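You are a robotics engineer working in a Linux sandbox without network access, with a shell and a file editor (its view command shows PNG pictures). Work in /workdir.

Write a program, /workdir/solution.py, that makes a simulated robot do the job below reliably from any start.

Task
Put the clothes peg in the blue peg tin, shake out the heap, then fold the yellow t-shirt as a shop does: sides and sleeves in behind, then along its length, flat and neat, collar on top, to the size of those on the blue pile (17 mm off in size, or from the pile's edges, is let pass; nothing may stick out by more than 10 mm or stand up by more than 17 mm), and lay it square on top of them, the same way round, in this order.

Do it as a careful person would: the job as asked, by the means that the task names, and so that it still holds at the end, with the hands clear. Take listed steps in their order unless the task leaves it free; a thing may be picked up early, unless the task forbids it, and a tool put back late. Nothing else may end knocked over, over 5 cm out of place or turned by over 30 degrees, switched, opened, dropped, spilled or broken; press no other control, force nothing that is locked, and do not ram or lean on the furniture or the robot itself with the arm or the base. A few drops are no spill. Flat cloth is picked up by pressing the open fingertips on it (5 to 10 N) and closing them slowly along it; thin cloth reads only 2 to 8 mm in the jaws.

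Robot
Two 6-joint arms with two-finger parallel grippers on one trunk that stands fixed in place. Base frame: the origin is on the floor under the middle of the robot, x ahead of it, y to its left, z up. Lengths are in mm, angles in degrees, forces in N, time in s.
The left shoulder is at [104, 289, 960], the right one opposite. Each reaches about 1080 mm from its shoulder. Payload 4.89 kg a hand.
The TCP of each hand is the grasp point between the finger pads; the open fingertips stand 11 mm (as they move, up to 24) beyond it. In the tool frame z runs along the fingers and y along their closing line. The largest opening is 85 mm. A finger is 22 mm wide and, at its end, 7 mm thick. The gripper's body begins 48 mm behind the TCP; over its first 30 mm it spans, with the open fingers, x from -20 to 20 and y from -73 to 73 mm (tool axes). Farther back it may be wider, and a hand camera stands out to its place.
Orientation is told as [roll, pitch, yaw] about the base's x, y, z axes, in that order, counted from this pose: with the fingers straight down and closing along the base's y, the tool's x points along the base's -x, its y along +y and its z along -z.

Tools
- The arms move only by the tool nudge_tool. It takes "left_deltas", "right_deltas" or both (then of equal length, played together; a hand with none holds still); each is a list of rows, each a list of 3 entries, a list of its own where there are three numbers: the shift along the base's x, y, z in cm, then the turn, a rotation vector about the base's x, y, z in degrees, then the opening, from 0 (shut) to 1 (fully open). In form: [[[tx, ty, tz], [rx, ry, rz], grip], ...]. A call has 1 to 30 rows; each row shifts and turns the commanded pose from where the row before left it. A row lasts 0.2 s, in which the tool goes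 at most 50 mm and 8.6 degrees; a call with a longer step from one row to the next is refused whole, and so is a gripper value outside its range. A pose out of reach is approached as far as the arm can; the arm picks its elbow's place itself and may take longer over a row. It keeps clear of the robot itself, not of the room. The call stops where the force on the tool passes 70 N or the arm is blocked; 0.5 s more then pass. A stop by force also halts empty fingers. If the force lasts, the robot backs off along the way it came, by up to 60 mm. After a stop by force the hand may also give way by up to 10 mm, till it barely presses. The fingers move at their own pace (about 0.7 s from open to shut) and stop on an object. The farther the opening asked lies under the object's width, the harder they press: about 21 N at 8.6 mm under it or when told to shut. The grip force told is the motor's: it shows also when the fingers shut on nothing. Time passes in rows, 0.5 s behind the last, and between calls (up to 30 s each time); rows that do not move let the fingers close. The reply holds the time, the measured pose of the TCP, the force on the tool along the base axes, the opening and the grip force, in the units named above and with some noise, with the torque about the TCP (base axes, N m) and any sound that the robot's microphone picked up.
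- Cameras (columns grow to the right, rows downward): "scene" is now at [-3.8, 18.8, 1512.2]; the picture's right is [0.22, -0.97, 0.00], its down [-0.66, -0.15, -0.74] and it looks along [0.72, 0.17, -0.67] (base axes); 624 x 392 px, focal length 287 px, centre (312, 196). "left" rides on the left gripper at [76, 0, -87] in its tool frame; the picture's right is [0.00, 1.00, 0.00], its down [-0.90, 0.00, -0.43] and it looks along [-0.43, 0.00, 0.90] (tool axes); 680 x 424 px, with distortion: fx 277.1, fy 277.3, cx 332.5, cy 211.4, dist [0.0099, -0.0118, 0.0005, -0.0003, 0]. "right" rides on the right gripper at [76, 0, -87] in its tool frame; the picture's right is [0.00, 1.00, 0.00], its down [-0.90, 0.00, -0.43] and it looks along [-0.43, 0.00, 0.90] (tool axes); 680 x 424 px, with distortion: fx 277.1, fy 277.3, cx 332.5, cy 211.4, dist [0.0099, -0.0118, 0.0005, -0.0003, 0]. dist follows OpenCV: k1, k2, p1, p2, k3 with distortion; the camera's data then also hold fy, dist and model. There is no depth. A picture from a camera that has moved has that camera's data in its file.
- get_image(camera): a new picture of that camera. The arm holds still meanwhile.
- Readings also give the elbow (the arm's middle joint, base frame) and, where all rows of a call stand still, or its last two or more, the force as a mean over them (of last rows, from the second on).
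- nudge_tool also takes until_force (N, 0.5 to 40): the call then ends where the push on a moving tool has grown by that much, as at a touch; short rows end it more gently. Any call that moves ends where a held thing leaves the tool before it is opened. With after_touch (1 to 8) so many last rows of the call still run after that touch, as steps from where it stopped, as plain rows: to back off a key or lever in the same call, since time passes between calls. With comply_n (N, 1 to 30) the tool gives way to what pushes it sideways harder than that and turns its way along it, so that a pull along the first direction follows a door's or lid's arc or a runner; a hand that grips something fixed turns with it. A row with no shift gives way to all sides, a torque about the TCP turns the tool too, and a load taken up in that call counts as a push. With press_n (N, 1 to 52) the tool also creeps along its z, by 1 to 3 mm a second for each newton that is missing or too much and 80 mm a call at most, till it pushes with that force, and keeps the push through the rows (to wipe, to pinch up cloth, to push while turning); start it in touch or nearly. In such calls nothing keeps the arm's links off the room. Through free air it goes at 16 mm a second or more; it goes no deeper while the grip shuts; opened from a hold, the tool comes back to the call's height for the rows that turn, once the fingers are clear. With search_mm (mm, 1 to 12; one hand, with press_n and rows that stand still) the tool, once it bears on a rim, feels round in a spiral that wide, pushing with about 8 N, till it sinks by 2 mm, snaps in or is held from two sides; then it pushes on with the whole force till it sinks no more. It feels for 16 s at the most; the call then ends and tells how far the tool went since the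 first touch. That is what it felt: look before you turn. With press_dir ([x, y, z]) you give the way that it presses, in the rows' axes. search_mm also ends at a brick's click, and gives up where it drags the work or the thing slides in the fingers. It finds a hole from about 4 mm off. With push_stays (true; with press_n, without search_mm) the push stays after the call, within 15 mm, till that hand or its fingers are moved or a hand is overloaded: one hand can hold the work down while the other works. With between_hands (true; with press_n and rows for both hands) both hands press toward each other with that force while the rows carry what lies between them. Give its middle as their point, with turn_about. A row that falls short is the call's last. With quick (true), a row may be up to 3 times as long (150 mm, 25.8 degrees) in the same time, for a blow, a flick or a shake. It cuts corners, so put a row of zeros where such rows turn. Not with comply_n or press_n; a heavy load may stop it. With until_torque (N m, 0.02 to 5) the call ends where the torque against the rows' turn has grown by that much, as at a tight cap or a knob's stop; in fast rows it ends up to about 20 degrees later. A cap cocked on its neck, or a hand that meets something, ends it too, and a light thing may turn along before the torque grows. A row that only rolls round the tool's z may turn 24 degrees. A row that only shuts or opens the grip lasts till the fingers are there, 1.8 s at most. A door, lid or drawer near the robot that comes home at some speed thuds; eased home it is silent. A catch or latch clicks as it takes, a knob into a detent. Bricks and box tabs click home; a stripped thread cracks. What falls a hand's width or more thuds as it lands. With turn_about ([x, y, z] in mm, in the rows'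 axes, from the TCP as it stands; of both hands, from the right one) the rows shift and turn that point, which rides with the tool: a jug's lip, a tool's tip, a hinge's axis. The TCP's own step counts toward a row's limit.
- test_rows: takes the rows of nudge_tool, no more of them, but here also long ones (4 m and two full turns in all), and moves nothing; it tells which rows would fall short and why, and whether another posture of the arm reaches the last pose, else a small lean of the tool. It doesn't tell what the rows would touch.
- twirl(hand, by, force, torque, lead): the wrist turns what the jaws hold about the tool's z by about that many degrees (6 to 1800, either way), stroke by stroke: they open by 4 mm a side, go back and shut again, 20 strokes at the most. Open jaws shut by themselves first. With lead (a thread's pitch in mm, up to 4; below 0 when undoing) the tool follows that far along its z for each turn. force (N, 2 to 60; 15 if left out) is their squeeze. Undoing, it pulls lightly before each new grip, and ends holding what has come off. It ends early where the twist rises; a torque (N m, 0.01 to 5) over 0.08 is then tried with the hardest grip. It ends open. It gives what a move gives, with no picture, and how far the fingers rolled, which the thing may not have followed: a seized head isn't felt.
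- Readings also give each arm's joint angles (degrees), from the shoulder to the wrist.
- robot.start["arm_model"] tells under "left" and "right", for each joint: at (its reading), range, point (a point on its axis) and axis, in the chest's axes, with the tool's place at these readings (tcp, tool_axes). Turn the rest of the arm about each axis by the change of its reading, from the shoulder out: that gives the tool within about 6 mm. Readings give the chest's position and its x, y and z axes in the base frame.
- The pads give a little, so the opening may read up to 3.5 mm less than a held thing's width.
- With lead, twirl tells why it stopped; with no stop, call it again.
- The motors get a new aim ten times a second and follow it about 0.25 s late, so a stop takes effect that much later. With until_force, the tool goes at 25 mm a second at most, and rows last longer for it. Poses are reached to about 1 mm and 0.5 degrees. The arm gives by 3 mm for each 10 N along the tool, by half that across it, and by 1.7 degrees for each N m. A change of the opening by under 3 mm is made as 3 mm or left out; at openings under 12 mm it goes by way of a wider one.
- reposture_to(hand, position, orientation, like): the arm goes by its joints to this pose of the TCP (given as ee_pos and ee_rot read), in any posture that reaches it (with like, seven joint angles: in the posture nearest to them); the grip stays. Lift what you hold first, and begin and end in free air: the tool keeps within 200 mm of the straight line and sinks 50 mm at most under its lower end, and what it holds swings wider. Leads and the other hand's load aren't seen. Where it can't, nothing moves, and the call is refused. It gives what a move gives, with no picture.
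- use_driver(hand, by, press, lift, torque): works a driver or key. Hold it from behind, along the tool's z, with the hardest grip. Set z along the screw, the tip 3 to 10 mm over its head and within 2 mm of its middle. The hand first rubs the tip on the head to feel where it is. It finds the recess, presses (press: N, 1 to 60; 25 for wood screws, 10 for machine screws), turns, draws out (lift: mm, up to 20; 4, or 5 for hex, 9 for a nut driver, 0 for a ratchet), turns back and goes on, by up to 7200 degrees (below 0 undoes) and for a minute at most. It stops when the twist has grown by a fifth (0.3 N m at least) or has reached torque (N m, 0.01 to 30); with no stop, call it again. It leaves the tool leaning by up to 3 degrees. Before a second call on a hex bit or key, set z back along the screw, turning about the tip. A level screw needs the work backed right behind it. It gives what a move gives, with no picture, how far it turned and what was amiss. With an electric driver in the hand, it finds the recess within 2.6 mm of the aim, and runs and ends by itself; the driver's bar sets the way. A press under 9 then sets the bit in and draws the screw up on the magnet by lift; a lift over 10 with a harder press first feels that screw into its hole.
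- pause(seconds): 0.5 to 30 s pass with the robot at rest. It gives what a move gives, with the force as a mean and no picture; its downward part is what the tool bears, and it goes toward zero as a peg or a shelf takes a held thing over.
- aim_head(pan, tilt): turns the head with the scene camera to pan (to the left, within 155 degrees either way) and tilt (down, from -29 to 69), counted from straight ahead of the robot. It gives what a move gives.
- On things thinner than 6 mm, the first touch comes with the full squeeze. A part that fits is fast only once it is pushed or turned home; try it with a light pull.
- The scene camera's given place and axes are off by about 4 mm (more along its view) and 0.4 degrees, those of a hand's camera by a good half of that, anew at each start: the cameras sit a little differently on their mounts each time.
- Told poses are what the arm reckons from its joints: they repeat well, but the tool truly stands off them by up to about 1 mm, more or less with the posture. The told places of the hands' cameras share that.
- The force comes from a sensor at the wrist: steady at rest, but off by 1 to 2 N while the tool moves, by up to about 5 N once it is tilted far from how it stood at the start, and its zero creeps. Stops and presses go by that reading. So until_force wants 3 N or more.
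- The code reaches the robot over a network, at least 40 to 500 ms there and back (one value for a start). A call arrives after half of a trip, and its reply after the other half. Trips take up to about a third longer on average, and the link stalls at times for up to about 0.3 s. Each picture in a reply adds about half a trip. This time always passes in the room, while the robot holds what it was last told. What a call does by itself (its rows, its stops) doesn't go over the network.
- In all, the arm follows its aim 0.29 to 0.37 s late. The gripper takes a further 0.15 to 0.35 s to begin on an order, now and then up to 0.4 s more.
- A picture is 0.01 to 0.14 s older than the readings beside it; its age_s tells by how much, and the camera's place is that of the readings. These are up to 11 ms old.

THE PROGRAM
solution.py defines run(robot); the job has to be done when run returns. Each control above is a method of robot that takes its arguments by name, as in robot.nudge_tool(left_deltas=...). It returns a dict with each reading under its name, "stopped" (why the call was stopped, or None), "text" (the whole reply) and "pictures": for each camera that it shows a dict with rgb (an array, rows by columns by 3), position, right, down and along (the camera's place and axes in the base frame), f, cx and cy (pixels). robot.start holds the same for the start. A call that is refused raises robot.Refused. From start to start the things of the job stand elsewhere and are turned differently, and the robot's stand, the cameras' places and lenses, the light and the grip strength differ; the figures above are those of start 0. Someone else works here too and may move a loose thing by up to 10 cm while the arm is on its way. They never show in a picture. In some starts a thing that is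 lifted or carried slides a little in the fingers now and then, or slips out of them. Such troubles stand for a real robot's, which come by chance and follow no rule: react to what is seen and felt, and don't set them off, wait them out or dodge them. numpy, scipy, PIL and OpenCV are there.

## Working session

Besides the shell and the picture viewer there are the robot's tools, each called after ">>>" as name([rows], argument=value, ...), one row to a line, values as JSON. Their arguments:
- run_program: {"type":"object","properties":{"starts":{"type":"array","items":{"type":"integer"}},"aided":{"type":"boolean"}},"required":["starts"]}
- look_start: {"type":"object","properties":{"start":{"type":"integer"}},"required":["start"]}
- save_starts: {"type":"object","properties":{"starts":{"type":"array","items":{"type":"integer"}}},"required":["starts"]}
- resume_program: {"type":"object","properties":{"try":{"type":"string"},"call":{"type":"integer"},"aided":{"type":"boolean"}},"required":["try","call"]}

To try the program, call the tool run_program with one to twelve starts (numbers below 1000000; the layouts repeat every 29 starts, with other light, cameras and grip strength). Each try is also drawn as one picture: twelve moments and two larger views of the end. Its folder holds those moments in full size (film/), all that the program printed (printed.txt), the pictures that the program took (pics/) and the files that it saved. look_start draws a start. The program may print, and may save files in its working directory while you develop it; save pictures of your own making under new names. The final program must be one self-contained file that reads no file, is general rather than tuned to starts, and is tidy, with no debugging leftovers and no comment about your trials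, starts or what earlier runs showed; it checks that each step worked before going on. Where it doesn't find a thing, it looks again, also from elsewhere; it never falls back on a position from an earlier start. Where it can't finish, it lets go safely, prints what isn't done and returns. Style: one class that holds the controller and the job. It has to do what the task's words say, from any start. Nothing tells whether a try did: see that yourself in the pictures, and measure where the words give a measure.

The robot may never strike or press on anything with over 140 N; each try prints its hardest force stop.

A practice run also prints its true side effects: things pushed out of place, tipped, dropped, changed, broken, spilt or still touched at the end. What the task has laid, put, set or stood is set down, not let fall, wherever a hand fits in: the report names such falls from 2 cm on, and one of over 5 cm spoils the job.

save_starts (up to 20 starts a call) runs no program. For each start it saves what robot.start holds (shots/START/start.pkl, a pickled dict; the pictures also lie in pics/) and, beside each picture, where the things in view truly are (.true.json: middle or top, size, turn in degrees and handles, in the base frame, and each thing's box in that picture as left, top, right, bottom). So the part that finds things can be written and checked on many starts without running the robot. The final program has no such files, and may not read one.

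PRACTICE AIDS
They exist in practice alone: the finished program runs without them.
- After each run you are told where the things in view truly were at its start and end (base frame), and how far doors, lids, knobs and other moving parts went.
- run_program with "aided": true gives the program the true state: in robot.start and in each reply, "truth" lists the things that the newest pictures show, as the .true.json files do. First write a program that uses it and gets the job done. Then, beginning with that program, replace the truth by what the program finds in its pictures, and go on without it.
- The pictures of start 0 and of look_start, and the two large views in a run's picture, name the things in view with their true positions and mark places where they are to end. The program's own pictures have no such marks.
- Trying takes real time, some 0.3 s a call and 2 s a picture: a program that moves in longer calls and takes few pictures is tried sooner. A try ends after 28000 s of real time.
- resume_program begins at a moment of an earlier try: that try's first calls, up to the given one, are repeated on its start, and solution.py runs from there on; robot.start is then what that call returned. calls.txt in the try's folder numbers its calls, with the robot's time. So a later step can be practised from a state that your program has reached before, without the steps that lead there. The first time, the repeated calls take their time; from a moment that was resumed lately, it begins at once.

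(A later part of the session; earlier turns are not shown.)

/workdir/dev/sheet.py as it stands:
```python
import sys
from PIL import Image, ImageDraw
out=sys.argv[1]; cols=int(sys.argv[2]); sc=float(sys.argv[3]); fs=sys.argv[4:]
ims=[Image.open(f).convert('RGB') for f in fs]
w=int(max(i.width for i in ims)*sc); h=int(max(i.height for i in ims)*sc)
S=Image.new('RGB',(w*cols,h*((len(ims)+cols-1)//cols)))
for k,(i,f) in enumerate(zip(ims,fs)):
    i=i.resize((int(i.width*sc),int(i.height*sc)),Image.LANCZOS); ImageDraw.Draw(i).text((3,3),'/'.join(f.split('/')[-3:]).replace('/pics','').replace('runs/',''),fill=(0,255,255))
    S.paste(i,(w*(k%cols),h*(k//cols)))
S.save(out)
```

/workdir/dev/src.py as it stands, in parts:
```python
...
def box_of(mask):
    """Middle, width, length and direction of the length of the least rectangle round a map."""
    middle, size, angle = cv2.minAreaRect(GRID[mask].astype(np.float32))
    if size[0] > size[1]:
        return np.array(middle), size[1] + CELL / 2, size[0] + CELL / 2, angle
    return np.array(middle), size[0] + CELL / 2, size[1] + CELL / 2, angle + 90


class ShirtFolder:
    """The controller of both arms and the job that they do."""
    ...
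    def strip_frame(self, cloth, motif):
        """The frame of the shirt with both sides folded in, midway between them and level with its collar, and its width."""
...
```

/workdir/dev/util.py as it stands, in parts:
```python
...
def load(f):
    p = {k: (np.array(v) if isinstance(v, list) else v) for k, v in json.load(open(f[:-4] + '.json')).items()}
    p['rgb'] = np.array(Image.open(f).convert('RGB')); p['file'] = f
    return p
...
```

```bash
cd /workdir; cut -c1-170 runs/015_start4/log.txt | grep -v TRUTH | head -70; python dev/sheet.py dev/v.png 3 0.85 $(ls runs/015_start4/pics/*.png | sed -n '4,17p')
```

```text
n=1 t=153.3 real=2 rows=[1, 1] [] stop=None L [692.5, 309.8, 1134.2] F[0.1, 0.8, 0.7] o=85.3 R [657.5, 29.7, 1133.8] F[0.2, -0.1, -0.5] o=85.3 
    find_hem -> [[[650.1, -11.4], [972.0, 0.1]], 5.3]
    flat_frame -> [805.2, 370.1, 89.9]
== fold_sides [[805.2, 370.1, 89.9], [[650.1, -11.4], [972.0, 0.1]]] {}
    choose_pinch -> {'left': [710.7, 330.2, 741.0, -88.0, 0.0, -0.0], 'right': [709.6, 5.8, 741.0, 92.0, -0.0, 0.0]}
n=4 t=158.6 real=13 rows=[16, 16] [] stop=None L [711.0, 330.9, 766.1] F[-0.2, -0.1, 0.5] o=34.4 R [709.6, 5.6, 767.6] F[-0.9, 0.1, 3.2] o=34.0 
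n=5 t=164.9 real=58 rows=[3, 3] ['press_n', 'press_dir'] stop=None L [711.3, 330.5, 766.0] F[-1.5, 0.7, 6.8] o=4.4 R [710.0, 5.5, 768.1] F[-1.4, -0.7, 7.2] o=5.2 
n=6 t=167.6 real=79 rows=[9, 9] [] stop=None L [774.2, 294.4, 1136.7] F[-1.1, 0.3, 1.3] o=4.0 R [776.3, -19.0, 1137.3] F[-0.7, -0.4, -1.6] o=2.7 
n=7 t=168.7 real=87 rows=[1, 1] [] stop=None L [774.8, 300.6, 1136.9] F[-0.4, -0.4, 1.4] o=4.0 R [776.0, -25.4, 1137.5] F[-0.9, -0.3, -0.6] o=2.7 
n=8 t=170.0 real=95 rows=[1, 1] [] stop=None L [774.2, 306.3, 1136.3] F[-0.9, 0.4, 1.2] o=4.0 R [775.5, -31.0, 1137.2] F[-0.4, 0.1, -0.8] o=2.7 
n=9 t=171.2 real=102 rows=[1, 1] [] stop=None L [774.7, 312.6, 1137.5] F[-1.3, -0.7, 1.9] o=4.0 R [776.1, -36.6, 1136.8] F[-0.4, 0.1, -1.0] o=2.7 
n=10 t=172.3 real=108 rows=[1, 1] [] stop=None L [774.3, 318.1, 1136.9] F[-1.2, -1.3, 1.7] o=4.0 R [775.6, -42.7, 1137.2] F[-0.6, 1.3, -1.0] o=2.7 
n=11 t=174.5 real=125 rows=[7, 7] ['quick'] stop=None L [773.9, 315.3, 1136.9] F[-0.8, -0.4, 1.6] o=4.0 R [775.7, -39.7, 1137.1] F[-0.5, 0.7, -0.7] o=2.7 
n=15 t=180.7 real=170 rows=[15, 15] [] stop=None L [826.7, 337.9, 934.0] F[-0.1, -0.4, 0.4] o=4.0 R [826.3, -7.2, 935.5] F[-0.1, 0.2, -0.8] o=2.7 
n=19 t=186.4 real=212 rows=[11, 11] [] stop=None L [640.1, 337.7, 766.2] F[-0.9, 0.4, 2.6] o=4.0 R [639.8, -7.3, 767.3] F[-0.9, -0.6, -1.0] o=2.7 
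n=23 t=189.4 real=237 rows=[1, 1] [] stop=None L [640.2, 337.7, 766.7] F[0.3, 0.5, 4.5] o=16.8 R [639.7, -7.1, 766.6] F[-0.7, -0.7, -0.9] o=16.4 
n=24 t=191.3 real=246 rows=[5, 5] [] stop=None L [590.4, 338.5, 820.5] F[-1.1, 0.7, 2.6] o=16.8 R [590.7, -7.3, 820.9] F[-0.6, -1.0, -1.5] o=16.8 
n=25 t=195.6 real=249 rows=[16, 16] [] stop=None L [726.5, 309.7, 1092.1] F[-1.0, 0.2, 0.6] o=85.3 R [686.3, 30.7, 1093.3] F[-0.7, 0.6, -1.0] o=85.3 
    strip_frame -> [[738.0, 374.4, 89.6], '#']
== fold_onto ['#', [738.0, 374.4, 89.6], [760.0, 150.0, 0.0], 740.0] {}
    choose_pinch -> {'left': [679.1, 151.8, 748.3, -0.4, -36.0, 0.3], 'right': [811.1, 150.8, 744.9, -0.4, -12.0, 0.1]}
    GAP 6
n=28 t=199.6 real=262 rows=[10, 10] [] stop=None L [664.7, 151.6, 768.0] F[-1.8, 1.2, 5.9] o=38.9 R [804.7, 151.4, 769.5] F[-0.9, 0.0, 1.3] o=38.0 
n=29 t=202.9 real=290 rows=[3, 3] ['press_n', 'press_dir'] stop=None L [665.0, 151.4, 768.9] F[-0.1, 0.6, 6.6] o=3.6 R [805.8, 151.9, 769.3] F[-1.4, -0.5, 7.3] o=3.6 
n=33 t=207.3 real=326 rows=[11, 11] [] stop=None L [670.5, 153.7, 1006.0] F[-0.4, 1.3, 0.5] o=3.6 R [805.9, 145.7, 1003.6] F[-0.2, 0.1, -1.2] o=3.1 
n=37 t=214.4 real=376 rows=[23, 23] [] stop=None L [869.1, 218.3, 979.9] F[-1.4, -0.3, 2.4] o=3.1 R [868.1, 81.4, 977.4] F[-0.3, 0.1, -1.0] o=3.1 
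n=41 t=219.8 real=419 rows=[15, 15] [] stop=None L [638.5, 219.2, 772.0] F[-0.8, -0.3, 3.1] o=3.1 R [638.9, 81.0, 768.9] F[-0.2, -0.7, -1.1] o=3.1 
n=45 t=222.6 real=443 rows=[1, 1] [] stop=None L [638.6, 219.3, 771.6] F[-1.4, 0.7, 2.7] o=21.2 R [638.7, 81.0, 769.0] F[-0.3, -1.2, -1.1] o=21.2 
n=46 t=224.5 real=449 rows=[5, 5] [] stop=None L [589.5, 226.8, 824.6] F[-0.9, 0.8, 2.6] o=21.2 R [590.7, 73.2, 824.2] F[-0.4, -0.8, -1.7] o=21.2 
n=47 t=228.6 real=452 rows=[16] [] stop=None L [725.8, 171.0, 1014.9] F[-0.4, 0.2, -0.3] o=85.3 R [590.5, 73.3, 824.5] F[-0.5, -0.7, -1.9] o=21.2 
```

View /workdir/dev/v.png

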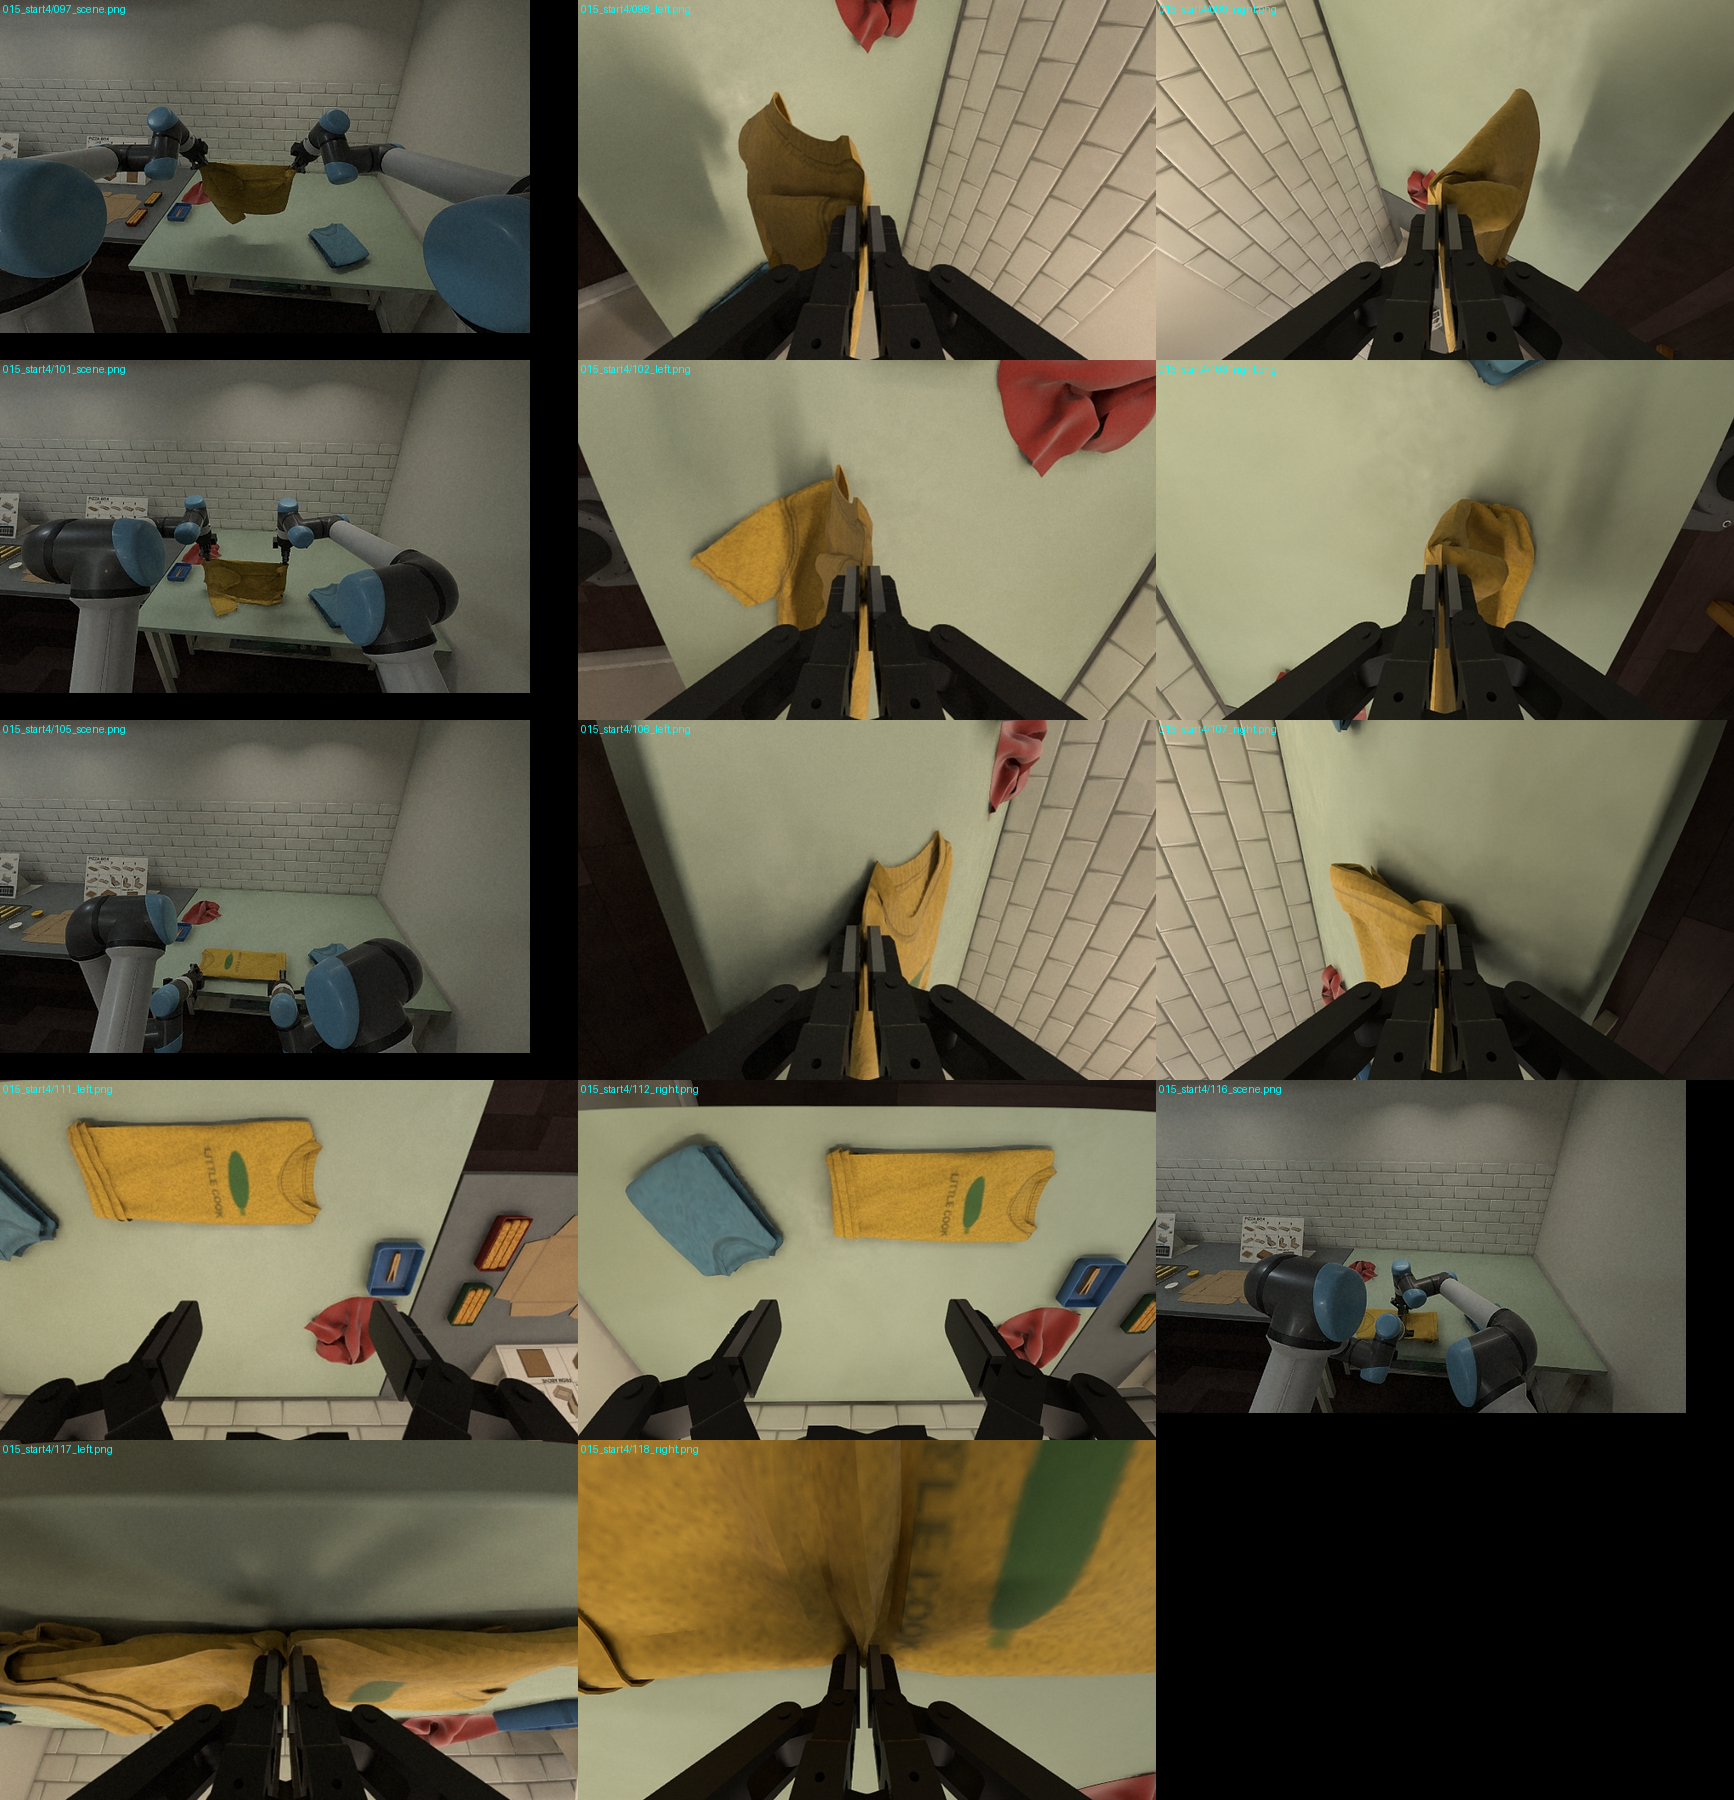

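```bash
cd /workdir && python dev/sheet.py dev/v.png 3 0.85 $(ls runs/015_start4/pics/*.png | sed -n '18,27p'); python - <<'EOF'
import sys; sys.path.insert(0,'/workdir/dev')
from src import *
import glob
for f in sorted(glob.glob('/workdir/runs/015_start4/look_*.npz'))[1:]:
    z=np.load(f); print(f, [np.round(x,1) for x in box_of(z['cloth'])])
    if '027' in f:
        print(ShirtFolder.strip_frame(ShirtFolder.__new__(ShirtFolder), z['cloth'], z['motif']))
EOF
grep TRUTH runs/015_start4/log.txt
```

```text
/workdir/runs/015_start4/look_027.npz [array([737., 175.]), np.float64(171.0), np.float64(403.0), np.float64(90.0)]
(array([738.03396689, 374.39348112,  89.55053371]), array([170.5, 171. , 170.5, 168.5, 168.5, 164.5, 166.5, 166.5, 164.5,
       162.5, 162.5, 158.5, 156.5, 154.5, 160.5]))
/workdir/runs/015_start4/look_048.npz [array([756.4, 163.8]), np.float64(220.9), np.float64(284.5), np.float64(87.0)]
```

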